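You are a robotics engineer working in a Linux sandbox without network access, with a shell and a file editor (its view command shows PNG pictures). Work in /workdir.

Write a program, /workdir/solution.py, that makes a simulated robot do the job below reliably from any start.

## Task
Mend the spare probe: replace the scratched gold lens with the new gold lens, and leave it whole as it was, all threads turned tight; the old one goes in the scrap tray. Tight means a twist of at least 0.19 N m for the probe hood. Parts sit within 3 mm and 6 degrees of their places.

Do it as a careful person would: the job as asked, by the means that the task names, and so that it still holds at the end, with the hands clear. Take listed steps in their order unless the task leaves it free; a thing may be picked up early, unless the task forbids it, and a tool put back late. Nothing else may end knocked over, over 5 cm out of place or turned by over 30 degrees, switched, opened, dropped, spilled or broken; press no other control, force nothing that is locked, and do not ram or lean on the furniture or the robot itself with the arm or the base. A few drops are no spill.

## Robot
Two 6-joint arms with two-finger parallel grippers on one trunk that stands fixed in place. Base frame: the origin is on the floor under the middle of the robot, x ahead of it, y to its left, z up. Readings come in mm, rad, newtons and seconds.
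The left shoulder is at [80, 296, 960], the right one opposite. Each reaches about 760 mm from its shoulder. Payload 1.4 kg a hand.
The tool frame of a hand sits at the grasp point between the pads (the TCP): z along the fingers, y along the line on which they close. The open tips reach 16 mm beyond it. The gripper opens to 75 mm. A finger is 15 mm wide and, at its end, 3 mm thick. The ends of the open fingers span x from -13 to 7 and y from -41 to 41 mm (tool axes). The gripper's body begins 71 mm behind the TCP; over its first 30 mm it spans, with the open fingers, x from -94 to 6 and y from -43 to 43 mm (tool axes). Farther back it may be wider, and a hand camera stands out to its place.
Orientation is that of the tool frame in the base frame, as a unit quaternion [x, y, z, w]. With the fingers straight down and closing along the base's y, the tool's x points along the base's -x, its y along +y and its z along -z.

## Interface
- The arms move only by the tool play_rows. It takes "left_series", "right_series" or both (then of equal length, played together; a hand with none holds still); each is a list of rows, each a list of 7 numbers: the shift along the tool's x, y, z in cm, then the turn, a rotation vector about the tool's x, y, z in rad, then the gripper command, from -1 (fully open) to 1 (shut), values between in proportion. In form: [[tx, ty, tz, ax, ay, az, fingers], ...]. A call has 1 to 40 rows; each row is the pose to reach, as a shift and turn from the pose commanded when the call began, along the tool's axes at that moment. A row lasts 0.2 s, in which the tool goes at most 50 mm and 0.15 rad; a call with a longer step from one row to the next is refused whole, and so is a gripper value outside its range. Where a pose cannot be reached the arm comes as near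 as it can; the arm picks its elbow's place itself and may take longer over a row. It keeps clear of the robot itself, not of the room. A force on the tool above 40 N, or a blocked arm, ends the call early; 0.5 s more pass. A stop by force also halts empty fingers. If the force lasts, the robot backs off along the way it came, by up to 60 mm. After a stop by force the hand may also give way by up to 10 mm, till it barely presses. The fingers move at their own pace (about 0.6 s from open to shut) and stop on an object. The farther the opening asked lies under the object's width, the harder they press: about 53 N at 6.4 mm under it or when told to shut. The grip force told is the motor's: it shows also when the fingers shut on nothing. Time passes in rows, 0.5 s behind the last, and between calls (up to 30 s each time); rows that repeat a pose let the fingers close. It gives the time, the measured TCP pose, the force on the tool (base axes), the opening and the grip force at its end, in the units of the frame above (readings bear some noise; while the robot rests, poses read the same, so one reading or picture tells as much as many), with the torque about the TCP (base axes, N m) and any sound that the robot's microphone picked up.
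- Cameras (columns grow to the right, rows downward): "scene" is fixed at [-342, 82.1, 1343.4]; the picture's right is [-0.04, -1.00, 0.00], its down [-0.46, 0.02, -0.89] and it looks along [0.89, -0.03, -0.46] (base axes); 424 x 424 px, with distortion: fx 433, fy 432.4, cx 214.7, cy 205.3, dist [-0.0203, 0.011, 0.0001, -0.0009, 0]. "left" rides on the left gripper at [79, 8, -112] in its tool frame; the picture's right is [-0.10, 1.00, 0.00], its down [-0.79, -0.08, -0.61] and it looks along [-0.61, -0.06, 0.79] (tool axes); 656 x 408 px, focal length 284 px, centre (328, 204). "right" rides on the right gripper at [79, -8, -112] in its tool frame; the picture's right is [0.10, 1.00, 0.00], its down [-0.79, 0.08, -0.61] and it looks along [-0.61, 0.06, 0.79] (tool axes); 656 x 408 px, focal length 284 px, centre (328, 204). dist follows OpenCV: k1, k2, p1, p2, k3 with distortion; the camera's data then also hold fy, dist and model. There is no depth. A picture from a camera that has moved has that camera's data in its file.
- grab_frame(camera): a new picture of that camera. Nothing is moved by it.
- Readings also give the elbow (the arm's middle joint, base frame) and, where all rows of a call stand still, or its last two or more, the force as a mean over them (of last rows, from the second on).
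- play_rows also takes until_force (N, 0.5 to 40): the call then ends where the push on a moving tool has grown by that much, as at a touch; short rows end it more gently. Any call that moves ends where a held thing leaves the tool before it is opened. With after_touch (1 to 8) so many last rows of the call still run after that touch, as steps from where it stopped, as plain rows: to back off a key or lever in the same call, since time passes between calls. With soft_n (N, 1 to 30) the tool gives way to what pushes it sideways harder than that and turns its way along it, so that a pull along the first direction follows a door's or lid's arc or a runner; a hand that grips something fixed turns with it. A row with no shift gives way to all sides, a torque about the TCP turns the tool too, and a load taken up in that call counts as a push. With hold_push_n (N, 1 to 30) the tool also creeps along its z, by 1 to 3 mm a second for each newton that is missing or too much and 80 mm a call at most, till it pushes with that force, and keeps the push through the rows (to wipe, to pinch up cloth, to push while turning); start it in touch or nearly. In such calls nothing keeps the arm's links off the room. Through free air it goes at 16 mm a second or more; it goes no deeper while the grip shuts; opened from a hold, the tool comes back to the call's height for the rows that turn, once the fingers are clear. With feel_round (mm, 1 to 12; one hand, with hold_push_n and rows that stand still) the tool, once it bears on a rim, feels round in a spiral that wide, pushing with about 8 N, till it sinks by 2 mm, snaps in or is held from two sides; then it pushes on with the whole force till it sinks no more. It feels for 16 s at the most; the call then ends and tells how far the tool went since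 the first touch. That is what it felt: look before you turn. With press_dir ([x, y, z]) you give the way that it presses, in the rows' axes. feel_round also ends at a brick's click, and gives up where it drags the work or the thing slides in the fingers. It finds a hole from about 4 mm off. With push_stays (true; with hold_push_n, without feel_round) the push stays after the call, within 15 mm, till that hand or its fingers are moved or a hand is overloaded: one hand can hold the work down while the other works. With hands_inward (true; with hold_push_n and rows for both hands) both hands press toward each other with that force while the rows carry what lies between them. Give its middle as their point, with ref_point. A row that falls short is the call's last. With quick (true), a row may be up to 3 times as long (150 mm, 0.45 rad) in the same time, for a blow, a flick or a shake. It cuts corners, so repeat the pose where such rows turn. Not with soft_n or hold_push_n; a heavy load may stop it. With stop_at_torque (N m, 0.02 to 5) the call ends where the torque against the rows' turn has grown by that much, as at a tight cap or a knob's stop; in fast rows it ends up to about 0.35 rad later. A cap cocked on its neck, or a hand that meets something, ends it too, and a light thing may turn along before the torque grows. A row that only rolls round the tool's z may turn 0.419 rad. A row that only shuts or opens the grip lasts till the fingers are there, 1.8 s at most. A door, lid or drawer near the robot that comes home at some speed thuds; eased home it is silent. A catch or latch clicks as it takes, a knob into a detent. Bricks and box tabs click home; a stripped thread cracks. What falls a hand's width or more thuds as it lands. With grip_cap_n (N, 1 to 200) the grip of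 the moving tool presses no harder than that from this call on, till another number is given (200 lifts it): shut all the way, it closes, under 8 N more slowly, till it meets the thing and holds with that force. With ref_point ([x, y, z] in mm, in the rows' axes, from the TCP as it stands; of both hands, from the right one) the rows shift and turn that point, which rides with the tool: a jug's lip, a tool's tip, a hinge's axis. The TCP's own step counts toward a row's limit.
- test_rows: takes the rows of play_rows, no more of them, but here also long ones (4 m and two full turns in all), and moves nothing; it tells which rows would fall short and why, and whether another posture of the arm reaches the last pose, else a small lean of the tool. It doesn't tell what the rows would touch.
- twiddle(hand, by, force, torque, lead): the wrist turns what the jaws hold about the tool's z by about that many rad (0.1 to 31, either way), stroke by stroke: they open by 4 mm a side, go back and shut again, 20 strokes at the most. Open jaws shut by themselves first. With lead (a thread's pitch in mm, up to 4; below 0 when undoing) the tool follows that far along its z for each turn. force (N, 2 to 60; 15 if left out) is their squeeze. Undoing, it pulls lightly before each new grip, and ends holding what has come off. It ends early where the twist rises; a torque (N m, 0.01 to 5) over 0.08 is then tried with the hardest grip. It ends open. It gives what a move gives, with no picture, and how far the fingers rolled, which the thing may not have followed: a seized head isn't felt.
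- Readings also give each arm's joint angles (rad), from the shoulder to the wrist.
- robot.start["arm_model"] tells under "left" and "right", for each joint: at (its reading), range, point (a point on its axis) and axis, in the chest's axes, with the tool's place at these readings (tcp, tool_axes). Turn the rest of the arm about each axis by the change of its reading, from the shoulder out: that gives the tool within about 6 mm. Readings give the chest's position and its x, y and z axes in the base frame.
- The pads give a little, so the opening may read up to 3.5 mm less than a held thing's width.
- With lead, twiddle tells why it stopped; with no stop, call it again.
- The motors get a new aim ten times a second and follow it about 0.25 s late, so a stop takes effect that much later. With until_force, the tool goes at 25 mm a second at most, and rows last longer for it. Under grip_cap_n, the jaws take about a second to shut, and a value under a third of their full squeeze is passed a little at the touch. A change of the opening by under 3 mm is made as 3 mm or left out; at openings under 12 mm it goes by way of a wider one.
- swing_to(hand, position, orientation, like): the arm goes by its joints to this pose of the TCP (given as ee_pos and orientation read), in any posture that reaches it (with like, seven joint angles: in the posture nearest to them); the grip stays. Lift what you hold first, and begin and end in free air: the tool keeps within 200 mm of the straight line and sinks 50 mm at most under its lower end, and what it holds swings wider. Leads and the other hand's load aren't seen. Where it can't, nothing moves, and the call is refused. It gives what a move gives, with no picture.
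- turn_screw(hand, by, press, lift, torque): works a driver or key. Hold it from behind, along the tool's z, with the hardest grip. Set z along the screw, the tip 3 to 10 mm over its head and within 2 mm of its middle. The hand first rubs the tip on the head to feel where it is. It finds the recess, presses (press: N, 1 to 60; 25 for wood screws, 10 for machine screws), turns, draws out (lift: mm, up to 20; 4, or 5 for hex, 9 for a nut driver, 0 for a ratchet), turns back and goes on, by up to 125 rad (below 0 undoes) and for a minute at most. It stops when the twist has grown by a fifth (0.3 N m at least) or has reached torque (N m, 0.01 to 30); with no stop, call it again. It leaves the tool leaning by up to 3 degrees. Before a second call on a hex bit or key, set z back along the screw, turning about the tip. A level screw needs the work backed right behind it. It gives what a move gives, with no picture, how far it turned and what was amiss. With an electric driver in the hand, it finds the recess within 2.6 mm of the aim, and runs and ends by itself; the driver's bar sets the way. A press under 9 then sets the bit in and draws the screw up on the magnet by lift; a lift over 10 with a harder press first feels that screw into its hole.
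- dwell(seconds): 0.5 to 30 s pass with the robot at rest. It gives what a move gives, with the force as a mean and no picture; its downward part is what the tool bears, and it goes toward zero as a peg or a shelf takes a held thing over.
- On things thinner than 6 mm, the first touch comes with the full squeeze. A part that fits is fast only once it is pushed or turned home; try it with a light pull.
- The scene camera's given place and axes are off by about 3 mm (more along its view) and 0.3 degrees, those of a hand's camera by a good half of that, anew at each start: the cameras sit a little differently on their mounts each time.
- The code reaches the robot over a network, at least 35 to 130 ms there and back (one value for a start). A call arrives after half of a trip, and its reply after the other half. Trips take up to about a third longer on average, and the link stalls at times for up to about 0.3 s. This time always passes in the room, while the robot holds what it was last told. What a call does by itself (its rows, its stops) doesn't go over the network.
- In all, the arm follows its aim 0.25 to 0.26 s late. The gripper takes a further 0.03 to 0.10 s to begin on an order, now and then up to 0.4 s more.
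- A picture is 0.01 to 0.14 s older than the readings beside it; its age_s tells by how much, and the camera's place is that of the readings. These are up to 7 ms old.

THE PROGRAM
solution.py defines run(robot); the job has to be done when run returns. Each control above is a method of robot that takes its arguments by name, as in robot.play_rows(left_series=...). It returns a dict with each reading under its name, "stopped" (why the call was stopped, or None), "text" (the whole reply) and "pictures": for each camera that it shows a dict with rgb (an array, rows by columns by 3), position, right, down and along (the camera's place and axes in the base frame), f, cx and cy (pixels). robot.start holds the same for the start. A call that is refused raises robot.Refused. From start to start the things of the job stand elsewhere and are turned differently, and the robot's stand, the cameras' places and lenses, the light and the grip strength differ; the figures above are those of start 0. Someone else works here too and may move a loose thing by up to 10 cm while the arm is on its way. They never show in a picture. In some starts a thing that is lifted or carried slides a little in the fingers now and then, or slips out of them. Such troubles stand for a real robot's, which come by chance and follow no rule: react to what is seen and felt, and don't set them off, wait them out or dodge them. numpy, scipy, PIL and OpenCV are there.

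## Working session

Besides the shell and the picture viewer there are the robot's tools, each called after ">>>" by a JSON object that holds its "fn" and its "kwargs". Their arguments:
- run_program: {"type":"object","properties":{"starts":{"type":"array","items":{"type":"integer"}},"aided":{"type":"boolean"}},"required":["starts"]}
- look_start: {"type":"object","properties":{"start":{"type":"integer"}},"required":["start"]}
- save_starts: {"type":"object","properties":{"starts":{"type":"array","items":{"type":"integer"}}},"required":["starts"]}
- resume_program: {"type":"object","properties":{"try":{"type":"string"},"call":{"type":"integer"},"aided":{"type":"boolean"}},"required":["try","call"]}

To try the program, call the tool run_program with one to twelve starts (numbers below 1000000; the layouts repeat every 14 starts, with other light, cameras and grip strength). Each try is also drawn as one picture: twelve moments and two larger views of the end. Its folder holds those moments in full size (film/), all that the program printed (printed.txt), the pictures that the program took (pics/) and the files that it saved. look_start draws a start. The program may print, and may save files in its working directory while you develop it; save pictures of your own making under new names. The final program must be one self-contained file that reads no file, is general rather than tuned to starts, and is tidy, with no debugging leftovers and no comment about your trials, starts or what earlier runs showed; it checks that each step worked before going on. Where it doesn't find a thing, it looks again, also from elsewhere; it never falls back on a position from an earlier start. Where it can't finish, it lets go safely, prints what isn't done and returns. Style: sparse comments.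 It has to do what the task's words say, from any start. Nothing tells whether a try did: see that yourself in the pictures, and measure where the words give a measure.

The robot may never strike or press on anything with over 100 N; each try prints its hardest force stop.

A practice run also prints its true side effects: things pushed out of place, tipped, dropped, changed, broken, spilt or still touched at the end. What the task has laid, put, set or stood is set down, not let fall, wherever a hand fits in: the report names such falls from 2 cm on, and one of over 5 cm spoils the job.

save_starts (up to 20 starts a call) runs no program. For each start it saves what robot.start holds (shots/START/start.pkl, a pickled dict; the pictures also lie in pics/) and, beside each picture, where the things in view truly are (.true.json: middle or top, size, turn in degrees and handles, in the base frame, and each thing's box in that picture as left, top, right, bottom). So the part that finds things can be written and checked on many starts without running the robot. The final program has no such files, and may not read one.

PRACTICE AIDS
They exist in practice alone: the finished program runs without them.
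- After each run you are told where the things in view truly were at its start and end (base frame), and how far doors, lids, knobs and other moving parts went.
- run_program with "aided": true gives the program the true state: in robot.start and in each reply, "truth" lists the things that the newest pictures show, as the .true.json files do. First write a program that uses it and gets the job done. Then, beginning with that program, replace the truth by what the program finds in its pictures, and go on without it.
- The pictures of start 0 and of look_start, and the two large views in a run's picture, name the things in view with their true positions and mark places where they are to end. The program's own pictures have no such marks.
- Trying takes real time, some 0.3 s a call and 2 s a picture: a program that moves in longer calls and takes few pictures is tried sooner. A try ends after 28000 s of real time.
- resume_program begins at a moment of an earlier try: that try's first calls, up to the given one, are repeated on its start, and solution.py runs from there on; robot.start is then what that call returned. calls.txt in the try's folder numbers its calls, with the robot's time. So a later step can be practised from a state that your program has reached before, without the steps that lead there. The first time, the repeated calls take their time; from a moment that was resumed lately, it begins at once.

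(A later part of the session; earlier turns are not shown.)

```bash
cd /workdir; sed -n 1,430p src/p3_job.py
```

```text
# ---------------------------------------------------------------- the job

PINCH = np.array([-2.0, 0.0, 12.5])  # the point between the pads that goes to a part's waist
CELL, MAP_CORNER, MAP_SIZE = 4.0, np.array([240.0, -260.0]), (140, 180)
CELLS = np.dstack([MAP_CORNER + CELL * np.moveaxis(np.indices(MAP_SIZE), 0, -1), np.full(MAP_SIZE, TABLE)])
# distance and bearing from the shoulder, height, pitch of the fingers
LOOKOUTS = [(300, -2, 1000, 8), (290, -24, 1000, 16), (310, -47, 1000, 10), (430, -32, 990, 20),
            (260, -58, 1000, 8), (250, -34, 1000, 6), (380, -12, 1000, 16), (420, -55, 990, 18)]
TRAY_SIDES, TRAY_HEIGHT, TRAY_FLOOR = np.array([100.0, 85.0]), 24.0, 3.0
TRAY = np.array([(x * a, y * b, z) for a, b in ((50, 39.5), (47, 42.5))
                 for x in (-1, 1) for y in (-1, 1) for z in (0, TRAY_HEIGHT)])
SWINGS = np.radians([0, 15, -15, 30, -30, 45, -45, 60, -60, 80, -80, 100, -100])
QUARTER = np.pi / 2
STROKE_PITCH = np.radians(16)
TIGHT = 0.58  # N m as read: the twist asked for, the wrist's friction and a margin
HOPELESS = -6
# headings and tilts in which a fallen part may rest, flat or against something
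FLAT = np.radians([(0, 0), (0, 180)] + [(heading, 90) for heading in range(0, 360, 15)])
LEANING = np.radians(list(itertools.product(range(0, 360, 45), (25, 55, 125, 155))))


def first(pair):
    return pair[0]


def cell_of(X):
    return tuple(np.clip(np.round((X[..., :2] - MAP_CORNER) / CELL).astype(int), 0, np.subtract(MAP_SIZE, 1)).T)


def upright(p, heading=0.0):
    return pose(p, turn(UP * heading))


def heading_of(T):
    return np.arctan2(-T[0, 1], T[1, 1])


def toppled(T):
    return T[2, 2] < 0.98


def landing(hold):
    """The tilt at which a part in that hold is set down: as near upright as the hand's pitch allows."""
    lean = np.arctan2(-hold[0, 2], -hold[2, 2])
    rest = next(tilt for tilt in np.array([0, 1, -1, 2, -2]) * QUARTER if abs(lean - tilt) < 1.05)
    return lean - np.clip(lean - rest, -0.66, 0.84)


def hand_points(width):
    w = width / 2
    edges = [((x0, s * (w + 4), 17), (x1, s * (w + 22), -71)) for x0, x1 in ((6, 7), (-12, -70)) for s in (-1, 1)]
    edges += [((x, -62, z), (x, 62, z)) for x, z in ((7, -66), (-27, -66), (-60, -66), (-94, -66), (-94, -100), (-94, -130))]
    edges += [((x, y, -130), (x, y, -280)) for x, y in ((0, 0), (-88, 0), (-44, 44), (-44, -44))]
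    edges += [((7, y, -90), (100, y, -100)) for y in (-18, 8, 34)] + [((105, -18, -135), (105, 34, -135))]
    return np.vstack([np.linspace(a, b, 10) for a, b in edges])


def clear_of(X, middle, radius, top):
    """How far some points stay from an upright cylinder on the table."""
    return np.maximum(norm(X[:, :2] - middle[:2], axis=1) - radius, X[:, 2] - top).min()


class Part:
    """A ring of some colour, or the hood. Its foot is the point of the floor under its waist.

    While it is upright, the fingertips reach `depth` under its top.
    """

    def __init__(self, name, colour=None):
        self.name, self.colour = name, colour
        self.shapes = (RING, TOPPLED_RING) if colour else (HOOD, TOPPLED_HOOD)
        self.radius, self.height, self.waist, self.depth = (15, 21, 7.5, 11.5) if colour else (22.2, HOOD_HEIGHT, 33.5, 39)
        self.hull, self.hand = self.shapes[0].hull(), hand_points(2 * self.radius + 18)
        self.at, self.put = None, False  # its pose while it is loose, and whether the hand left it there

    def shape(self, T):
        return self.shapes[int(toppled(T))]

    def resting(self, foot, heading=0.0, tilt=0.0):
        """Its pose on a floor, with the top tilted toward the heading."""
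        R = turn(UP * heading) @ turn([0, tilt, 0])
        return pose(np.r_[foot[:2] + self.waist * R[:2, 2], foot[2] - (self.hull @ R[2]).min()], R)

    def foot(self, T):
        return np.r_[apply(T, -self.waist * UP)[:2], apply(T, self.hull)[:, 2].min()]

    def settled(self, T, within=QUARTER):
        """Pose T, put flat if it lacks no more than that angle."""
        tilt = np.arctan2(-T[2, 0], T[2, 2])
        flat = np.round(tilt / QUARTER) * QUARTER
        return self.resting(self.foot(T), heading_of(T), flat if abs(tilt - flat) < within else tilt)

    def clearance(self, X, T):
        middle, hull = self.foot(T), apply(T, self.hull)
        return clear_of(X, middle, norm((hull - middle)[:, :2], axis=1).max(), hull[:, 2].max())

    def hold(self, lean):
        """Its pose in the tool's frame, when the fingers lean so much against its axis."""
        R = facing(0, lean).T
        down = self.depth - 3.5 * np.cos(lean) - 8 * np.sin(lean) if 0 < lean < 0.86 else self.waist + 5.5 * (abs(lean) > 2)
        return pose(PINCH + down * R[:, 2], R)

    def grasp(self, top, heading):
        return upright(top, heading) @ inv(self.hold(STROKE_PITCH))

    def fit(self, view, T, spread, reach):
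        """Fits it near a pose; gives the share of edges that match and the correction."""
        score, d, _ = view.fit(self.shape(T), T, spread, reach)
        return score * (d @ inv(spread) @ d < 20), d

    def evidence(self, sights, heading, tilt, slack):
        """How many more of its edges show than by chance in some views, each with a foot, and its best pose there."""
        spread = spread_of([self.radius / 3] * 2 + [3], [1, slack, 12], turn(UP * heading))
        fits = []
        for view, foot in sights:
            T = self.resting(foot, heading, tilt)
            score, d = self.fit(view, T, spread, 0.7 * self.radius)
            T = nudged(T, d)
            fits.append(((score - 0.45) * len(view.outline(self.shape(T), T)[0]), T))
        return np.mean([count for count, _ in fits]), self.settled(max(fits, key=first)[1], 0.2)


class Job:
    def __init__(self, robot):
        self.robot = robot
        self.arm = Arm(robot)
        self.eye = Tracker(self.arm)
        self.hood, self.old, self.new = Part("hood"), Part("scratched lens", "gold"), Part("new lens", "gold")
        self.stack = [self.old, Part("blue ring", "blue"), Part("red ring", "red"), self.hood]  # from the bottom up
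        self.parts, self.wanted, self.stack_read = self.stack + [self.new], [self.new] + self.stack[1:], False
        self.turns, self.tight = 0.0, False  # how far the hood is undone
        self.probe_known, self.tray = False, None
        self.table, self.off_table, self.unseen = np.zeros((3, *MAP_SIZE), np.uint8)
        self.held = self.hold = self.doubt = None

    # ---- where things are

    def on_probe(self, height):
        return self.eye.probe()[:3, 3] + height * UP

    def near_probe(self, T):
        return norm(T[:2, 3] - self.eye.x[:2]) < 15

    def seat_height(self, part):
        if part is self.hood:
            return HOOD_TOP + np.clip(self.turns, 0, THREAD)
        return SEAT + RING_STEP * (1 + (self.stack + [part]).index(part))

    def seat(self, part):
        return self.on_probe(self.seat_height(part) - part.height)

    def loose(self, but=None):
        return [part for part in self.parts if part.at is not None and part is not but]

    def forget(self, part):
        self.stack, part.at = [other for other in self.stack if other is not part], None

    def probe_shape(self):
        if self.hood in self.stack:
            return Probe().put(HOOD, self.seat_height(self.hood), seen=self.turns == 0)
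        return Probe(len(self.stack))

    def in_tray(self, p):
        return self.tray is not None and (np.abs(apply(inv(self.tray), p)[:2]) < TRAY_SIDES / 2 - 6).all()

    def old_in_tray(self):
        return self.old.at is not None and self.in_tray(self.old.foot(self.old.at))

    def look(self, probe=True):
        view = self.eye.look()
        if self.held:
            self.refit_hold(view)
        if probe and self.probe_known:
            score, x, spread = self.eye.measure(view, self.probe_shape())
            if score > 0.55:
                self.eye.accept(view, x, spread)
        if self.held:
            self.hold = self.eye.seat() @ view.held
        return view

    def refit_hold(self, view):
        """Finds how the held part sits in the fingers; it is taken to have tipped only if that fits far better."""
        T, clear = self.arm.tool @ self.hold, view.open
        view.open = view.frame
        axes, shape = turn(UP * heading_of(T)), self.held.shapes[int(self.hold[0, 2] > 0 or self.hold[2, 2] > 0)]
        for start in (T, raised(T, -12)):
            firm, tipped = (view.fit(shape, start, spread_of([3, 1.5, 3], [0.5, tip, 0.1], axes), 8) for tip in (0.5, 6))
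            score, d, _ = tipped if tipped[0] > firm[0] + 0.12 else firm
            view.hold_seen = score > 0.5
            if view.hold_seen:
                T = nudged(start, d)
                break
        view.open, view.held = clear, inv(view.camera) @ T
        view.cover(apply(T, self.held.hull))

    def refit(self, view, part, T, slack=6.0):
        """The pose of a part that rests near pose T, or None."""
        score, d = part.fit(view, T, spread_of([slack, slack, 2.5], [0.7, 0.7, 0.1 + 3 * toppled(T)]), 2.5 * slack)
        return part.settled(nudged(T, d), 0.2) if score > 0.55 else None

    def check_probe(self, view, part):
        """Notes whether a part sits on the probe or only lies on top of it; False if it is not there."""
        for rise in (0, SPIGOT):
            T = part.resting(self.seat(part) + rise * UP)
            score, d = part.fit(view, T, spread_of([1 + rise / 3] * 2 + [2], [2, 2, 0.1]), 4)
            log("check_probe", part.name, rise, score, d[:3], np.degrees(d[3:5]), part.colour and view.share(part.colour, apply(T, part.hull)))
            alike = score > 0.55 and view.share(part.colour, apply(T, part.hull)) > 0.05 if part.colour else score > 0.65
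            if alike and abs(d[2]) < 6:
                self.forget(part)
                if abs(rise + d[2]) < 2.5 and norm(d[:2]) < 2.5 and norm(d[3:5]) < 0.08 or part is self.hood and self.turns < THREAD:
                    self.stack.append(part)
                else:
                    part.at = part.settled(nudged(T, d))
                return True
        return False

    def hide_tall(self, view):
        view.cover(apply(self.eye.probe(), self.probe_shape().hull()))
        if self.hood.at is not None:
            view.cover(apply(self.hood.at, self.hood.hull))
        return view

    def candidates(self, view, part, near):
        """The places in a view where a part may have its foot, nearest first."""
        self.hide_tall(view)
        if part.colour:
            places = view.blobs(view.colour(part.colour), TABLE + 12, 9, 28)
        else:
            view.cover(apply(self.eye.probe(), np.c_[np.sign(SCREWS) * PLATE, np.full(4, PLATE_TOP)]))
            places = view.blobs(view.silver(view.project(CELLS[self.table > 0])), TABLE + 40, 15, 48)
        feet = [np.r_[p[:2], TABLE + TRAY_FLOOR * self.in_tray(p)] for p in places]
        return sorted((foot for foot in feet if not self.taken(foot, part)), key=lambda foot: norm((foot - near)[:2]))

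    def taken(self, foot, part):
        """Whether a place is off the table or belongs to something else."""
        if self.off_table[cell_of(foot)] > 12 or part is self.new and self.old_in_tray() and self.in_tray(foot):
            return True
        return any(norm((other.foot(other.at) - foot)[:2]) < 22 for other in self.loose(part))

    def spot(self, view, part, near):
        """The pose of a part that stands upright somewhere in a view, or None."""
        fits = (self.refit(view, part, part.resting(foot), 8) for foot in self.candidates(view, part, near))
        return next((T for T in fits if T is not None), None)

    def spot_tray(self, view):
        """Gives the share of the tray that shows in a view, and its pose."""
        for patch in patches(self.hide_tall(view).colour("orange"), 200)[:2]:
            overlap, T = view.fit_box(patch, TRAY)
            if overlap > 0.78:
                return view.pick(view.open, view.project(apply(T, TRAY))).mean(), T
        return 0.0, None

    def notice(self, view):
        """Notes where the tray and the loose parts in a view have been moved to; tells whether the tray shows."""
        share, tray = self.spot_tray(view)
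        if share >= 0.4:
            if self.old_in_tray():
                self.old.at = pose((tray - self.tray)[:3, 3]) @ self.old.at
            self.tray = tray
        for part in self.loose(but=self.old):
            in_sight = view.pick(view.open, view.project(apply(part.at, part.hull))).mean() > 0.8
            if in_sight and self.refit(view, part, part.at) is None:
                T = self.spot(view, part, part.at[:3, 3])
                part.at = part.at if T is None else T
        return share >= 0.4

    def map_table(self, view):
        """Adds the bare table in a view to the map. Unseen ground beyond the probe may have things on it."""
        around = view.project(apply(self.eye.probe(), np.vstack([circle(0, r, 40)[0] for r in (70, 90)])))
        self.table |= view.pick(view.bare_top(around), view.project(CELLS))
        seen = cv2.morphologyEx(self.table, cv2.MORPH_CLOSE, cv2.getStructuringElement(cv2.MORPH_ELLIPSE, (41, 41)))
        beyond = norm(CELLS[..., :2], axis=2) > norm(self.eye.x[:2])
        self.off_table, self.unseen = (CELL * cv2.distanceTransform((1 - seen) & where, cv2.DIST_L2, 5) for where in (1, beyond))

    def unseen_depth(self, X):
        return (self.unseen[cell_of(X)] - 0.3 * (X[:, 2] - TABLE)).max()

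    def lookouts(self):
        for r, bearing, z, pitch in LOOKOUTS:
            bearing = np.radians(bearing)
            yield pose(np.r_[self.arm.chain.point[0, :2] + r * turn(UP * bearing)[:2, 0], z], facing(bearing, np.radians(pitch)))

    def look_around(self):
        self.arm.jaws(20)
        for goal in self.lookouts():
            self.travel(goal)
            yield self.look()

    def find_probe(self):
        """Goes from lookout to lookout till two of them agree on the probe; gives the views."""
        views, guessed = [], False
        for view in self.look_around():
            views.append(view)
            if guessed and not self.probe_known:
                score, x, spread = self.eye.measure(view, self.probe_shape(), 28)
                self.probe_known = score > 0.6
                if self.probe_known:
                    self.eye.accept(view, x, spread)
            if not self.probe_known:
                guessed = self.eye.find_probe(view) or guessed
            if self.probe_known and len(views) >= 4:
                return views
        raise Trouble("the probe was not found")

    def survey(self):
        """Finds the probe, the bare table, the tray and the new lens."""
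        views = self.find_probe()
        self.arm.jaws(70)
        for share in (0.15, 0.85, 0.5):  # views from three sides tell the joints' offsets
            self.travel(self.at_hood(np.interp(share, [0, 1], self.stroke_ends()), 64))
            self.look()
        for view in map(self.eye.recall, views):
            self.map_table(view)
        shown = 0.0
        for k, view in enumerate(itertools.chain(views, self.look_around())):
            if k >= len(views):
                self.map_table(view)
            shown, self.tray = max((shown, self.tray), self.spot_tray(view), key=first)
            if (T := self.spot(view, self.new, self.on_probe(0))) is not None:
                self.new.at = T
            if k + 1 >= len(views) and shown >= 0.4 and self.new.at is not None:
                return
        raise Trouble("the tray or the new lens was not found")

    def close_looks(self, foot):
        """Looks down on a place from up to three sides."""
        arm, X = self.arm, hand_points(20)
        arm.jaws(20)
        for swings in np.radians([(0, 20, -20), (70, 45, 100), (-70, -45, -100)]):
            for height, pitch, swing in itertools.product((100, 140, 190), (0.1, 0.3, 0.5), swings):
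                R = facing(arm.chain.bearing(foot) + swing, pitch)
                goal = pose(foot + height * (UP - (pitch - 0.1) * R[:3, 2] * [2, 2, 0]), R)
                hand, sight = apply(goal, X), np.linspace((goal @ self.eye.mount)[:3, 3], foot, 20)[:-5]
                if self.clearance(hand) > 26 and self.unseen_depth(hand) < -15 and self.clearance(sight) > 12 and arm.room(goal) > 0.05:
                    self.travel(goal)
                    yield self.look()
                    break

    def identify(self, part, foot):
        """The pose of a part that rests any way up near a place, or None."""
        sights = []
        for view in self.close_looks(foot):
            sights += [(view, seen) for seen in self.candidates(view, part, foot)[:1] if norm(seen - foot) < 45]
        if not sights:
            return None
        for ways, slack in ((FLAT, 1.5), (LEANING, 12)):
            count, T = max((part.evidence(sights, heading, tilt, slack) for heading, tilt in ways), key=first)
            log("evidence", count, T[:3, 3], T[:3, 2])
            if count > 25:
                return T

    def locate(self, part, near):
        """Looks for a part from where the hand is, then from the lookouts."""
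        self.forget(part)
        tried = []
        for view in itertools.chain([self.look()], self.look_around()):
            if self.check_probe(view, part):
                return
            self.map_table(view)
            for foot in self.candidates(view, part, near)[:3]:
                if sum(norm(foot - other) < 20 for other in tried) < 2:
                    tried.append(foot)
                    part.at = self.identify(part, foot)
                    if part.at is not None:
                        return
        raise Trouble(f"the {part.name} was not found")

    # ---- where the hand may go

    def clearance(self, X, but=None, probe=True):
        """How far some points stay from the things on the table."""
        gaps = [np.inf] + [part.clearance(X, part.at) for part in self.loose(but)]
        if self.probe_known and probe:
            top = TABLE + (self.seat_height(self.stack[-1]) if self.stack else SEAT)
            outside = (np.abs(apply(inv(self.eye.probe()), X)[:, :2]) - PLATE).max(1)
            gaps += [clear_of(X, self.eye.x, 24, top), np.maximum(outside, X[:, 2] - TABLE - PLATE_TOP).min()]
        if self.tray is not None:
            outside = (np.abs(apply(inv(self.tray), X)[:, :2]) - TRAY_SIDES / 2 + 2).max(1)
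            gaps.append(np.maximum(np.abs(outside) - 2, X[:, 2] - TABLE - TRAY_HEIGHT).min())
        return min(gaps)

    def travel(self, goal):
        """Goes to a pose, as high over the things on the way as they need."""
        arm, X, end = self.arm, hand_points(self.arm.width), self.arm.solve(goal)
        if end is None:
            raise Trouble("a place is out of the arm's reach")
        if self.held:
            X = np.vstack([X, apply(self.hold, self.held.hull)])
        d = gap(goal, arm.tool)
        n = 3 + int(max(norm(d[:3]) / 15, np.abs(end - arm.q).max() / 0.1))
        line = [arm.chain.pose(q + arm.error) for q in np.linspace(arm.q, end, n)]
        heights = np.array([T[2, 3] for T in line])
        apart = np.abs(np.arange(n) - np.arange(n)[:, None]) * norm(d[:2]) / (n - 1)
        for margin in (26, 18, 10):
            lift = np.array([self.lift_needed(apply(T, X), margin) for T in line])
            roof = (np.where(lift > 0, heights + lift, 0) - 1.2 * np.maximum(apart - 20, 0)).max(1)
            path = [raised(T, max(0, z - T[2, 3])) for T, z in zip(line, roof)]
            if all(arm.room(T) > -0.06 for T in path):
                break
        if roof[0] > heights[0] + 6:
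            arm.move(path[0], 10)
            arm.settle(path[0], 4, 3)
        arm.follow(path[1:])
        if roof[-1] > heights[-1] + 6:
            arm.move(goal, 10)

    def lift_needed(self, X, margin):
        return next(dz for dz in itertools.count(0, 4)
                    if min(self.clearance(X + dz * UP), X[:, 2].min() + dz - TABLE) > margin)

    def merit(self, part, T, hold):
        """How well the hand gets at a part in pose T with that hold: 12 at best, at a pinch below 0."""
        tool = T @ inv(hold)
        X = apply(tool, part.hand)
        room = min(self.arm.room(tool), self.arm.room(raised(tool, part.depth + 40)) + 0.04)
        merit = min(12, self.clearance(X, part, not self.near_probe(T)) - 5, 50 * np.sign(room) * np.sqrt(abs(room)) - 12.5)
        return merit - np.clip(0.3 * self.unseen_depth(X), 0, np.inf if toppled(T) or tool[2, 0] > 0 else 6)

    def best_pose(self, part, foot, hold):
        """The merit and pose of a part at a place, turned to suit the hand and, if it is laid flat, the next grip."""
        best = (-np.inf, None)
        for swing in SWINGS:
            merit = 12 - 3.8 * abs(swing)
            T = part.resting(foot, self.arm.chain.bearing(foot) + swing, landing(hold))
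            if merit > best[0]:
                merit = min(merit, self.merit(part, T, hold))
            if merit > best[0] and toppled(part.settled(T)):
                merit = min(merit, first(self.best_grip(part, part.settled(T), True)))
            best = max(best, (merit, T), key=first)
        return best
```

```bash
cd /workdir; sed -n 431,832p src/p3_job.py
```

```text
    def best_grip(self, part, at, righting):
        """The merit, pose and hold of the best grip on a toppled part, among those that do or do not right it."""
        foot, (x, y, z) = part.foot(at), at[:3, 2]
        toward, tilt = np.arctan2(y, x), np.arctan2(np.hypot(x, y), z)
        ways = [(toward + np.pi, -tilt), (toward, tilt)] if z > -0.98 else [(self.arm.chain.bearing(foot) + swing, -tilt) for swing in SWINGS]
        best = (-np.inf, None, None)
        for (heading, tilt), pitch in itertools.product(ways, np.radians([14, 28, 42, -12, -38])):
            T, hold = part.resting(foot, heading, tilt), part.hold(tilt + pitch)
            if righting == (abs(landing(hold)) < max(0.3, abs(tilt) - 0.7)):
                best = max(best, (self.merit(part, T, hold), T, hold), key=first)
        return best

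    def best_hold(self, part, feet):
        """The hold with which the hand best gets at an upright part in all these places, and its merit."""
        best = (-np.inf,)
        for lean in np.radians(np.arange(16, 49, 4)):
            if 12 - 12 * lean > best[0]:
                merit = min(self.best_pose(part, foot, part.hold(lean))[0] for foot in feet)
                best = max(best, (merit - 12 * lean, merit, part.hold(lean)), key=first)
        return best[1:]

    def scrap_spot(self):
        """The tray's middle, or a place in it nearer to the arm if that is far off."""
        middle, shoulder = self.tray[:2, 3], self.arm.chain.point[0, :2]
        distance = norm(middle - shoulder)
        return np.r_[middle + (shoulder - middle) / distance * np.clip((distance - 590) / 2, 0, 12), TABLE + TRAY_FLOOR]

    def free_spot(self, part, hold=None):
        """The merit of the best place on the table that is out of the way of all that is still to do, and that place."""
        busy = []
        for other, foot in [(other, other.foot(other.at)) for other in self.loose(part)] + [(self.old, self.scrap_spot())]:
            usual = self.best_hold(other, [foot])[1]
            busy.append(apply(self.best_pose(other, foot, usual)[1] @ inv(usual), other.hand))
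        edge = cv2.distanceTransform(cv2.morphologyEx(self.table, cv2.MORPH_CLOSE, np.ones((3, 3))), cv2.DIST_L2, 5) * CELL
        ranked = []
        for cell in map(tuple, np.argwhere(edge[::3, ::3] > part.radius + 14) * 3):
            foot = CELLS[cell]
            apart = self.clearance(foot[None], part)
            if apart > part.radius + 20 and clear_of(np.vstack(busy), foot, part.radius, TABLE + part.height) > 12:
                far = 0.15 * norm(foot - self.on_probe(0)) + 0.4 * max(0, self.arm.chain.distance(foot) - 490)
                ranked.append((min(apart, 75) + 0.7 * min(edge[cell], 60) - far, foot))
        best, ranked = (-np.inf, None), sorted(ranked, key=first, reverse=True)
        for _, foot in ranked[:120:3] + ranked[120:600:12]:
            merit = first(self.best_hold(part, [foot]) if hold is None else self.best_pose(part, foot, hold))
            best = max(best, (merit, foot), key=first)
            if merit >= 6.5:
                break
        return best

    def parking_spot(self, part, hold=None):
        merit, foot = self.free_spot(part, hold)
        if merit < HOPELESS:
            raise Trouble(f"there is no room on the table for the {part.name}")
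        return foot

    # ---- taking and putting

    def pick(self, part, T, hold):
        """Grips a part that is in pose T, and lifts it."""
        arm, on_probe = self.arm, self.near_probe(T)

        def aim(height, slack):
            nonlocal T
            view = self.look(on_probe)
            T = part.resting(self.seat(part), heading_of(T)) if part in self.stack else self.refit(view, part, T, slack)
            if T is None:
                raise Trouble(f"the {part.name} is not where it was")
            return raised(T @ inv(hold), height)

        arm.jaws(2 * part.radius + 26)
        self.travel(raised(T @ inv(hold), part.depth + 26 + 8 * toppled(T)))
        arm.settle(aim(part.depth + 18, 7), 2)
        arm.move(raised(T @ inv(hold), 10), 8)
        arm.glide(aim(0.5, 3), 4)
        goal = aim(0, 3)
        if arm.tool[2, 3] > goal[2, 3] + 9:
            raise Trouble(f"the hand does not get down to the {part.name}")
        arm.settle(goal, 0.6)
        hold = inv(arm.tool) @ T
        hold[1, 3] = 0
        if not arm.clamp(2 * part.radius, 25):
            raise Trouble(f"the fingers missed the {part.name}")
        start, part.put = arm.tool, False
        if on_probe and not arm.glide(raised(start, 9), 3, 14):
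            raise Trouble(f"the {part.name} does not come off")
        self.held, self.hold = part, hold
        self.forget(part)
        if on_probe and part is self.hood:
            arm.glide(raised(start, 66), 7, 12)
        else:
            arm.move(raised(start, 25), 6)
        if not self.look(on_probe).hold_seen and not toppled(T):
            raise Trouble(f"the {part.name} is not seen in the fingers")

    def take(self, part, target):
        """Picks up an upright part so that the hand also gets to the target with it."""
        foot = self.seat(part) if part in self.stack else part.foot(part.at)
        merit, hold = self.best_hold(part, [foot, target])
        if merit < HOPELESS:
            raise Trouble(f"the hand cannot get at the {part.name}")
        self.pick(part, self.best_pose(part, foot, hold)[1], hold)

    def carrying(self, T, above=0.0):
        return raised(T @ inv(self.hold), above)

    def held_height(self):
        return (self.arm.tool @ self.hold)[2, 3]

    def release(self):
        arm, part = self.arm, self.held
        arm.relax()
        part.at, part.put, self.held = part.settled(arm.tool @ self.hold), True, None
        arm.jaws(2 * part.radius + 16)
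        arm.back_off(part.depth + 20)

    def lower(self, T, beyond, step, enough):
        """Lets the held part down to pose T and beyond till it bears on something; tells how far it stays above T."""
        for push in (4.5, 7):
            if self.held_height() > T[2, 3] + enough:
                self.arm.glide(self.carrying(T, -beyond), step, push)
        log("lowered", (self.arm.tool @ self.hold - T)[:3, 3])
        return self.held_height() - T[2, 3]

    def set_down(self, foot, anyhow=False):
        arm, part, scrap = self.arm, self.held, self.in_tray(foot)
        T = self.best_pose(part, foot, self.hold)[1]
        self.travel(self.carrying(T, 50 if scrap else 35))
        tray_seen = self.notice(self.look(False))
        if scrap:
            if not tray_seen or norm(self.scrap_spot() - foot) > 25:
                raise Trouble("the tray is not where it was")
            T = pose(self.scrap_spot() - foot) @ T
            arm.settle(self.carrying(T, 35), 3, 3)
        elif self.clearance(foot[None]) < part.radius + 10:
            raise Trouble(f"the place for the {part.name} is taken")
        arm.move(self.carrying(T, 14), 8)
        above = self.lower(T, 18, 3, 5)
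        if above > 10 and part.colour and self.stack and not toppled(T) and not anyhow:
            part.depth -= 2
            self.insert()
            raise Trouble(f"the {part.name} met something too early, maybe with a second ring under it, and was put back")
        if above < -15 or above > 10 and not anyhow:
            raise Trouble(f"the {part.name} does not come to rest at the table's height")
        self.release()
        part.at[2, 3] = part.settled(T)[2, 3]
        part.at = self.refit(self.look(False), part, part.at)
        if part.at is None:
            raise Trouble(f"the {part.name} is not as it was put")

    def over_seat(self, above, heading, aside=0):
        return self.carrying(self.held.resting(self.seat(self.held) + aside, heading), above)

    def line_up(self, above, heading, within, aside=0):
        """Brings the held part to that height over its seat on the probe, by sight."""
        for _ in range(4):
            if not self.look().hold_seen:
                raise Trouble(f"the {self.held.name} is not seen in the fingers")
            goal = self.over_seat(above, heading, aside)
            miss = gap(goal, self.arm.tool)
            log("line_up", -miss[:3], np.degrees(-miss[3:]))
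            if abs(miss[2]) > 3:
                self.arm.glide(goal, 3 if miss[2] > -15 else 6)
            elif norm(miss[:2]) < within and miss[2] < 1.2:
                return
            self.arm.settle(goal, 0.7 * within)

    def insert(self):
        """Lowers the held part into its place on the probe; where it meets the rim, it tries again a little aside."""
        part = self.held
        heading = heading_of(self.best_pose(part, self.seat(part), self.hold)[1])
        self.travel(self.over_seat(72 if part is self.hood else 26, heading))
        if part is self.hood:
            self.line_up(59, heading, 1.2)
        for k in range(8):
            aside = 0.75 * np.sqrt(k) * turn(UP * 2.4 * k)[0]
            self.line_up(14 if part is self.hood else 8, heading, 0.6, aside)
            if self.lower(part.resting(self.seat(part) + aside, heading), 4, 2, 1.8) < 3.5:
                break
        else:
            raise Trouble(f"the {part.name} does not go in")
        self.release()
        self.stack, part.at = self.stack + [part], None
        if not self.check_probe(self.look(), part) or part not in self.stack:
            raise Trouble(f"the {part.name} does not sit in its place")

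    # ---- the hood's thread

    def stroke_ends(self):
        top = self.on_probe(HOOD_TOP)
        bearing = self.arm.chain.bearing(top)
        for swing in np.radians(np.arange(90, 20, -10)):
            if all(self.arm.room(self.hood.grasp(top, bearing + s)) > 0.08 for s in (-swing, swing)):
                return bearing - swing, bearing + swing
        raise Trouble("the hood is out of reach")

    def at_hood(self, heading, above=0.0):
        return self.hood.grasp(self.on_probe(self.seat_height(self.hood) + above), heading)

    def revolve(self, start, end, above=0.0):
        self.arm.follow([self.at_hood(heading, above) for heading in np.linspace(start, end, 2 + int(abs(end - start) / 0.1))[1:]])

    def reach_hood(self):
        arm, heading = self.arm, np.mean(self.stroke_ends())
        arm.jaws(70)
        self.travel(self.at_hood(heading, 64))
        arm.settle(self.at_hood(heading, 52), 2)
        arm.move(self.at_hood(heading, 2), 8)
        self.look()
        return heading

    def grip_hood(self, start, heading, look):
        self.revolve(start, heading)
        if look:
            self.look()
        self.arm.settle(self.at_hood(heading), 1.2, 4)
        if not self.arm.clamp(2 * self.hood.radius, 35):
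            raise Trouble("the fingers missed the hood")

    def loosen_grip(self):
        self.arm.relax()
        self.arm.jaws(64)

    def unscrew(self):
        low, high = self.stroke_ends()
        heading, goal = self.reach_hood(), max(THREAD + 0.4, self.turns + 0.9)
        while self.turns < goal:
            self.grip_hood(heading, low, heading != high)
            self.turns += (high - low) / (2 * np.pi)
            self.revolve(low, high)
            self.loosen_grip()
            heading = high
        self.revolve(high, (low + high) / 2)
        self.arm.move(raised(self.arm.tool, 58), 8)

    def tighten(self, hood):
        """Turns the hood down, in ever shorter steps, till the twist tells that it is tight."""
        arm, (low, high) = self.arm, self.stroke_ends()
        heading, tight = self.reach_hood(), False
        while self.turns > -1.6 and not tight:
            self.grip_hood(heading, high, self.turns == THREAD)
            heading = high
            while heading > low + 0.01 and not tight:
                step = min(heading - low, 0.025 if arm.twist > 0.3 else np.clip(np.pi * (self.turns - 0.1), 0.08, 0.8))
                self.turns -= step / (2 * np.pi)
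                self.revolve(heading, heading - step, -0.7)
                heading, tight = heading - step, arm.twist > TIGHT
                log("screw", self.turns, heading, arm.twist, arm.width)
            self.loosen_grip()
        arm.move(raised(arm.tool, 62), 8)
        if not tight or self.turns > 0.7:
            raise Trouble("the hood jams in its thread" if tight else "the hood does not get tight")
        self.turns = 0.0
        score, d = hood.fit(self.look(), hood.resting(self.seat(hood)), spread_of([1, 1, 2], [2, 2, 0.1]), 4)
        log("down", score, d[:3], np.degrees(d[3:5]))
        if score < 0.55 or d[2] > 2.5:
            raise Trouble("the hood is not seen to be down")
        self.tight = True

    # ---- the steps

    def move_right_arm_aside(self):
        start = read_pose(self.robot.start, "right")
        if start[1, 3] > -220:
            goal = pose([start[0, 3], -260, start[2, 3]], start[:3, :3])
            self.robot.play_rows(right_series=[row(start, nudged(start, gap(goal, start) * k / 12), -1) for k in range(1, 13)])

    def park(self, part):
        if part is self.hood and part in self.stack:
            self.unscrew()
        spot = self.parking_spot(part)
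        self.take(part, spot)
        self.set_down(spot)

    def read_stack(self, uppermost):
        """Tells the order of the rings on the probe by the colours of their flanks."""
        top = self.on_probe(self.seat_height(uppermost))
        for swing in (0, 0.5, -0.5):
            self.travel(self.old.grasp(top + 45 * UP, self.arm.chain.bearing(top) + swing))
            view = self.look()
            toward = np.arctan2(*(view.camera[:3, 3] - top)[1::-1])
            flank = 15 * np.array([turn(UP * (toward + a))[:, 0] for a in np.linspace(-0.7, 0.7, 9)])
            levels = [view.project(self.on_probe(SEAT + RING_STEP * (k + 0.5)) + flank) for k in range(len(self.stack))]
            shares = {part: [view.pick(view.colour(part.colour), level).mean() for level in levels] for part in self.stack}
            log("stack", list(shares.values()))
            order = max(itertools.permutations(self.stack), key=lambda order: sum(shares[part][k] for k, part in enumerate(order)))
            if all(shares[part][k] > 0.4 or part is self.old for k, part in enumerate(order)):
                self.stack, self.stack_read = list(order), True
                self.wanted[:len(order)] = [self.new if part is self.old else part for part in order]
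                return
        raise Trouble("the rings on the probe cannot be told apart")

    def scrap(self, part):
        self.take(part, self.scrap_spot())
        self.set_down(self.scrap_spot())

    def scrapped(self):
        """Whether the old lens is in the tray. If it fell in and is easy to get at, it is still to be set down."""
        old = self.old
        return self.old_in_tray() and (old.put or toppled(old.at) or first(self.best_hold(old, [old.foot(old.at)])) < 3)

    def fit(self, part):
        if part is self.hood:
            self.turns = THREAD
        self.take(part, self.seat(part))
        self.insert()

    def stand_up(self, part):
        """Gives a toppled part a quarter turn; where the hand cannot pitch so far, it is only laid another way."""
        best = (HOPELESS, None)
        for righting in (True, False):
            merit, T, hold = self.best_grip(part, part.at, righting)
            if best[0] < 3 and merit > best[0] + 1:
                room, spot = self.free_spot(part, hold)
                log("way True" if righting else "way relay", merit, room, spot, np.degrees(np.arctan2(-hold[0, 2], -hold[2, 2])))
                best = max(best, (min(merit, room) - 2 * (not righting), (T, hold, spot)), key=first)
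        if best[1] is None:
            raise Trouble(f"the hand cannot get at the toppled {part.name}")
        T, hold, spot = best[1]
        self.pick(part, T, hold)
        self.set_down(spot)

    def let_go(self):
        """Frees the hand and lifts it clear; what it carries is set down on the table."""
        arm = self.arm
        if self.held and arm.load:
            if self.near_probe(arm.tool @ self.hold):
                clear = TABLE + self.seat_height(self.held) + 1.6 * self.held.depth
                arm.glide(raised(arm.tool, max(1, clear - self.held_height())), 6, 12)
            return self.set_down(self.parking_spot(self.held, self.hold), anyhow=True)
        self.held = None
        arm.relax()
        if arm.width > 5:
            arm.jaws(min(75, arm.width + 18))
        arm.back_off(55)

    def recover(self, part):
        """After a mishap: frees the hand, and finds the part (with the old lens, the tray too) anew."""
        near = self.arm.tool[:3, 3]
        self.let_go()
        self.locate(part, near if part.at is None else part.at[:3, 3])
        if part is self.old and not any(self.notice(view) for view in self.look_around()):
            raise Trouble("the tray was not found")
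        self.doubt = None

    def next_step(self):
        """The step that is due as things stand and the part that it is about, or None when all is done."""
        if self.doubt:
            return self.recover, self.doubt
        for part in self.loose():
            if self.near_probe(part.at):
                return self.park, part
            if toppled(part.at) and not (part is self.old and self.scrapped()):
                return self.stand_up, part
        if self.stack and not self.stack_read:
            return self.park if self.hood in self.stack else self.read_stack, self.stack[-1]
        if self.stack != self.wanted[:len(self.stack)]:
            return self.scrap if self.stack[-1] is self.old else self.park, self.stack[-1]
        if not self.scrapped():
            return self.scrap, self.old
        if self.stack != self.wanted:
            return self.fit, self.wanted[len(self.stack)]
        if not self.tight:
            return self.tighten if self.turns == THREAD else self.park, self.hood

    def work(self):
        self.move_right_arm_aside()
        self.survey()
        begun, failures = collections.Counter(), 0
        while step := self.next_step():
            action, part = step
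            begun[step] += 1
            if begun[step] > 8 or failures > 3:
                raise Trouble("the same step keeps failing")
            try:
                action(part)
                failures = 0
            except Trouble as trouble:
                print(f"Mishap: {trouble}.")
                self.doubt, failures = part, failures + 1

    def withdraw(self):
        for _ in range(3):
            try:
                if not self.tight:
                    self.let_go()
                return self.travel(next(self.lookouts()))
            except Trouble as trouble:
                print(f"Mishap: {trouble}.")

    def not_done(self):
        left = [f"the {part.name} is not on the probe" for part in self.parts if part not in self.stack + [self.old]]
        return ["the scratched lens is not in the tray"] * (not self.old_in_tray()) + left + ["the hood is not checked as tight"]


def run(robot):
    job = Job(robot)
    try:
        job.work()
    except (Trouble, robot.Refused) as trouble:
        print(f"Stopped: {trouble}. Not done: {'; '.join(job.not_done())}.")
    job.withdraw()
```

```bash
cd /workdir; cat dev/dbg.py; cat dev/drop.py; cat dev/ev.sh dev/lg.sh dev/holds.sh
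```

```text
# ======================= DEBUG HOOKS
import sys as _sys, time as _time, traceback as _tb, pickle as _pk, builtins as _b
np.set_printoptions(precision=1, suppress=True, linewidth=200)
_S = {"t": 0, "n": 0, "truth": [], "fits": [], "pic": 0}
_LOG = []
def log(*a):
    _LOG.append(" ".join(str(x) for x in [f"[{_S['n']:4d} {_S['t']:6.1f}]", *[round(float(x), 2) if isinstance(x, (float, np.floating)) else x for x in a]]))
def print(*a, **k):
    log("PRINT", *a); _b.print(f"[{_S['n']}]", *a, **k)
class _Robot:
    def __init__(s, r): s._r = r; s.start = r.start; s.Refused = r.Refused
    def __getattr__(s, n):
        f = getattr(s._r, n)
        def g(**k):
            _S["n"] += 1
            rep = f(**k)
            _S["t"] = rep.get("t", _S["t"]) or _S["t"]
            if n == "grab_frame": _S["truth"] = rep.get("truth") or []; _S["pic"] += 1
            else: _S["rep"] = rep
            if rep.get("stopped") or "out of reach" in rep.get("text", ""): log("STOP", n, rep.get("stopped"), "|", rep["text"][:420].replace("\n", " "))
            return rep
        return g
def truth(name):
    T = _S["truth"]
    T = T.get("things", []) if isinstance(T, dict) else T
    for t in T:
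        if t["name"] == name and "centre" in t: return t
def _wrap(cls, name, after=None):
    f = getattr(cls, name)
    def g(self, *a, **k):
        if after is None: log(">>", name, *[getattr(x, "name", x) for x in a])
        r = f(self, *a, **k)
        if after: after(self, r, *a, **k)
        return r
    setattr(cls, name, g)
def _after_fit(view, r, shape, T, *a, **k):
    view.__dict__.setdefault("fits", []).append((shape, inv(view.camera) @ nudged(T, r[1]), r[0]))
_wrap(View, "fit", _after_fit)
_VIEWS = []
def _after_look(job, view, *a, **k):
    _VIEWS.append((_S["n"], view))
    s = [f"{f[2]:.2f}" for f in view.__dict__.get("fits", [])]
    extra = []
    if job.held:
        H = job.arm.tool @ job.hold
        extra += ["held", H[:3, 3] - job.on_probe(0), "lean", H[:2, 2] * 57.3, "hold", job.hold[:3, 3], round(np.degrees(np.arctan2(-job.hold[0, 2], -job.hold[2, 2])), 1)]
    for n in ("probe hood", "red stop ring", "blue lens", "scratched gold lens", "gold lens", "scrap tray"):
        t = truth(n)
        if t: extra += [f"\n        T {n}: {t['centre']} z{t.get('foot_top_z')} tilt {t.get('tilt')} yaw {t.get('yaw')}"] if _S.get(n) != t["centre"] + [t.get("tilt")] else []; _S[n] = t["centre"] + [t.get("tilt")]
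    log("look", _S["pic"], s, "probe", job.eye.x[:2], "off", job.arm.error * 1000, *extra)
_wrap(Job, "look", _after_look)
_wrap(Job, "refit", lambda j, r, v, p, near, *a, **k: log("refit", p.name, round(v.fits[-1][2], 2), "col", round(v.share(p.colour, apply(v.camera @ v.fits[-1][1], p.hull)), 2) if p.colour else "", near[:3, 3], r if r is None else (r[:3, 3], r[:3, 2])))
_wrap(Job, "spot_tray", lambda j, r, v: log("tray", r[0], r[1] is not None and (r[1][:2, 3], round(np.degrees(np.arctan2(r[1][1, 0], r[1][0, 0]))))))
_wrap(Job, "free_spot", lambda j, r, p, *a: log("spot", p.name, r))
_wrap(Job, "best_hold", lambda j, r, p, t: len(t) > 1 and log("pitch", p.name, r[0], np.degrees(np.arctan2(-r[1][0, 2], -r[1][2, 2]))))
_wrap(Job, "candidates", lambda j, r, v, p, near: log("cands", p.name, *r))
_wrap(Job, "identify", lambda j, r, p, f: log("identified", p.name, f, r if r is None else (r[:3, 3], r[:3, 2])))
for _n in ("survey", "unscrew", "take", "set_down", "insert", "tighten", "release", "let_go", "locate", "stand_up"): _wrap(Job, _n)
_PLAYS = []
_play = Arm.play
def _p(self, aims, **k):
    a0, q0 = self.aim.copy(), self.q.copy()
    try: _play(self, aims, **k)
    finally:
        rep = _S["rep"]
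        fr = _sys._getframe(1); who = []
        while fr and len(who) < 4: who.append(fr.f_code.co_name); fr = fr.f_back
        _PLAYS.append(dict(n=_S["n"], a0=a0, q0=q0, aims=np.array(aims), q=self.q.copy(), who=who, held=bool(_S["job"].held), width=self.width, tool=self.tool[:3, 3],
                       F=rep["left_ft_force"], M=rep["left_ft_torque"], lead=self.lead.copy(), qr=np.array(rep["left_joint angles"])[JOINTS]))
Arm.play = _p
def _save(job):
    _pk.dump(_PLAYS, open("plays.pkl", "wb"))
    open("log.txt", "w").write("\n".join(_LOG) + "\n")
    _pk.dump([(n, v.camera, [(sh is RING, C, sc) for sh, C, sc in v.__dict__.get("fits", [])], v.open) for n, v in _VIEWS], open("views.pkl", "wb"))
    for n, v in _VIEWS:
        im = cv2.resize(np.clip(v.rgb[..., ::-1] * 1.5, 0, 255).astype(np.uint8), None, fx=2, fy=2, interpolation=cv2.INTER_CUBIC)
        op, v.open = v.open, np.ones_like(v.open)
        for shape, C, sc in v.__dict__.get("fits", []):
            for x, y in v.outline(shape, v.camera @ C)[1]:
                cv2.circle(im, (int(round(2 * x + .5)), int(round(2 * y + .5))), 1, (0, 255, 0) if sc > .55 else (0, 0, 255), -1)
        cv2.drawContours(im, cv2.findContours(cv2.resize(op, None, fx=2, fy=2, interpolation=0), cv2.RETR_LIST, cv2.CHAIN_APPROX_NONE)[0], -1, (255, 128, 0), 1)
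        cv2.imwrite(f"v{n:04d}.jpg", im, [cv2.IMWRITE_JPEG_QUALITY, 80])
    m = cv2.cvtColor(cv2.resize(job.table * 120 + np.uint8(40) * (job.unseen > 0), None, fx=4, fy=4, interpolation=0), cv2.COLOR_GRAY2BGR)
    P = lambda p: tuple(int(c) for c in (np.array(p[:2]) - MAP_CORNER)[::-1])
    cv2.circle(m, P(job.eye.x), 27, (255, 255, 255), 2)
    for p in job.parts:
        if p.at is not None: cv2.circle(m, P(p.at[:3, 3]), int(p.radius), (0, 255, 255), 2)
    if job.tray is not None: cv2.polylines(m, [np.array([P(x) for x in apply(job.tray, [[50, 42, 0], [-50, 42, 0], [-50, -42, 0], [50, -42, 0]])])], True, (0, 128, 255), 2)
    cv2.imwrite("map.png", m[::-1, ::-1])
_run = run
_init = Job.__init__
def _i(self, r): _S["job"] = self; _init(self, r)
Job.__init__ = _i
def run(robot):
    try: _run(_Robot(robot))
    except Exception: _b.print(_tb.format_exc()[-900:]); log(_tb.format_exc())
    log("end cpu", _time.process_time())
    _save(_S["job"])


# ======================= DEV: lets a part fall on purpose, to practise the recovery
_sd = Job.set_down
_rng = [None]
DROP_PLAN = {}
def _drop(self, foot, anyhow=False):
    if _rng[0] is None:
        _rng[0] = np.random.default_rng(int(abs(self.eye.x[0] * 1000 + self.eye.x[1] * 77)))
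    rng, part = _rng[0], self.held
    if part.name in DROPS and part.name not in DROP_PLAN and not toppled(self.arm.tool @ self.hold):
        DROP_PLAN[part.name] = True
        for _ in range(200):
            f = foot + np.r_[rng.uniform(-70, 70, 2), 0]
            T = part.resting(f, self.arm.chain.bearing(f) + rng.choice([-1, 1]) * rng.uniform(1.0, 1.9), np.radians(rng.uniform(42, 54)))
            T = raised(T, rng.uniform(30, 70))
            cell = tuple(np.round((f[:2] - MAP_CORNER) / CELL).astype(int))
            edge = cv2.distanceTransform(cv2.morphologyEx(self.table, cv2.MORPH_CLOSE, np.ones((25, 25))), cv2.DIST_L2, 5) * CELL
            if edge[cell] > 80 and self.clearance(f[None]) > 45 and self.merit(part, T, self.hold) > 2: break
        else:
            log("no drop place"); return _sd(self, foot, anyhow)
        self.travel(self.carrying(T))
        log("DROP", part.name, f)
        self.arm.jaws(2 * part.radius + 20)
        self.robot.dwell(seconds=1.5)
        raise Trouble("DEV drop")
    return _sd(self, foot, anyhow)
Job.set_down = _drop
_ns = Job.next_step
def _n(self):
    s = _ns(self)
    return None if STOP_AT_FIT and s and s[0] == self.fit else s
Job.next_step = _n
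DROPS, STOP_AT_FIT = ("red ring", "blue ring", "hood"), True
#!/bin/bash
# ev.sh RUN [a b]: main events
/workdir/dev/lg.sh $1 ${2:-0} ${3:-9999} 150 | grep "PRINT\|>> stand\|>> take\|identified\|\] way\|DROP\|Error\|STOP" | grep -v "\] pitch"| sed 's/array//g' | cut -c1-120
#!/bin/bash
# lg.sh RUN a b : log lines between calls a and b
awk -v a=$2 -v b=$3 '/^\[/{n=substr($1,2); if(n=="")n=$2; n=n+0} n>=a&&n<=b' /workdir/runs/$1/log.txt | sed 's/off \[[^]]*\]//; s/probe \[[^]]*\]//; s/  */ /g' | cut -c1-${4:-170}
#!/bin/bash
for r in "$@"; do echo -n "$r: "; grep -o "hold \[[^]]*\] [0-9.]*\|>> take [a-z]*\|PRINT.*" /workdir/runs/$r/log.txt | sed 's/hold \[ *\([^ ]*\) *[^ ]* *\([^ ]*\) *\] \(.*\)/ \2/; s/>> take/ |/; s/PRINT/ !!/' | tr -d '\n'; echo; done
```

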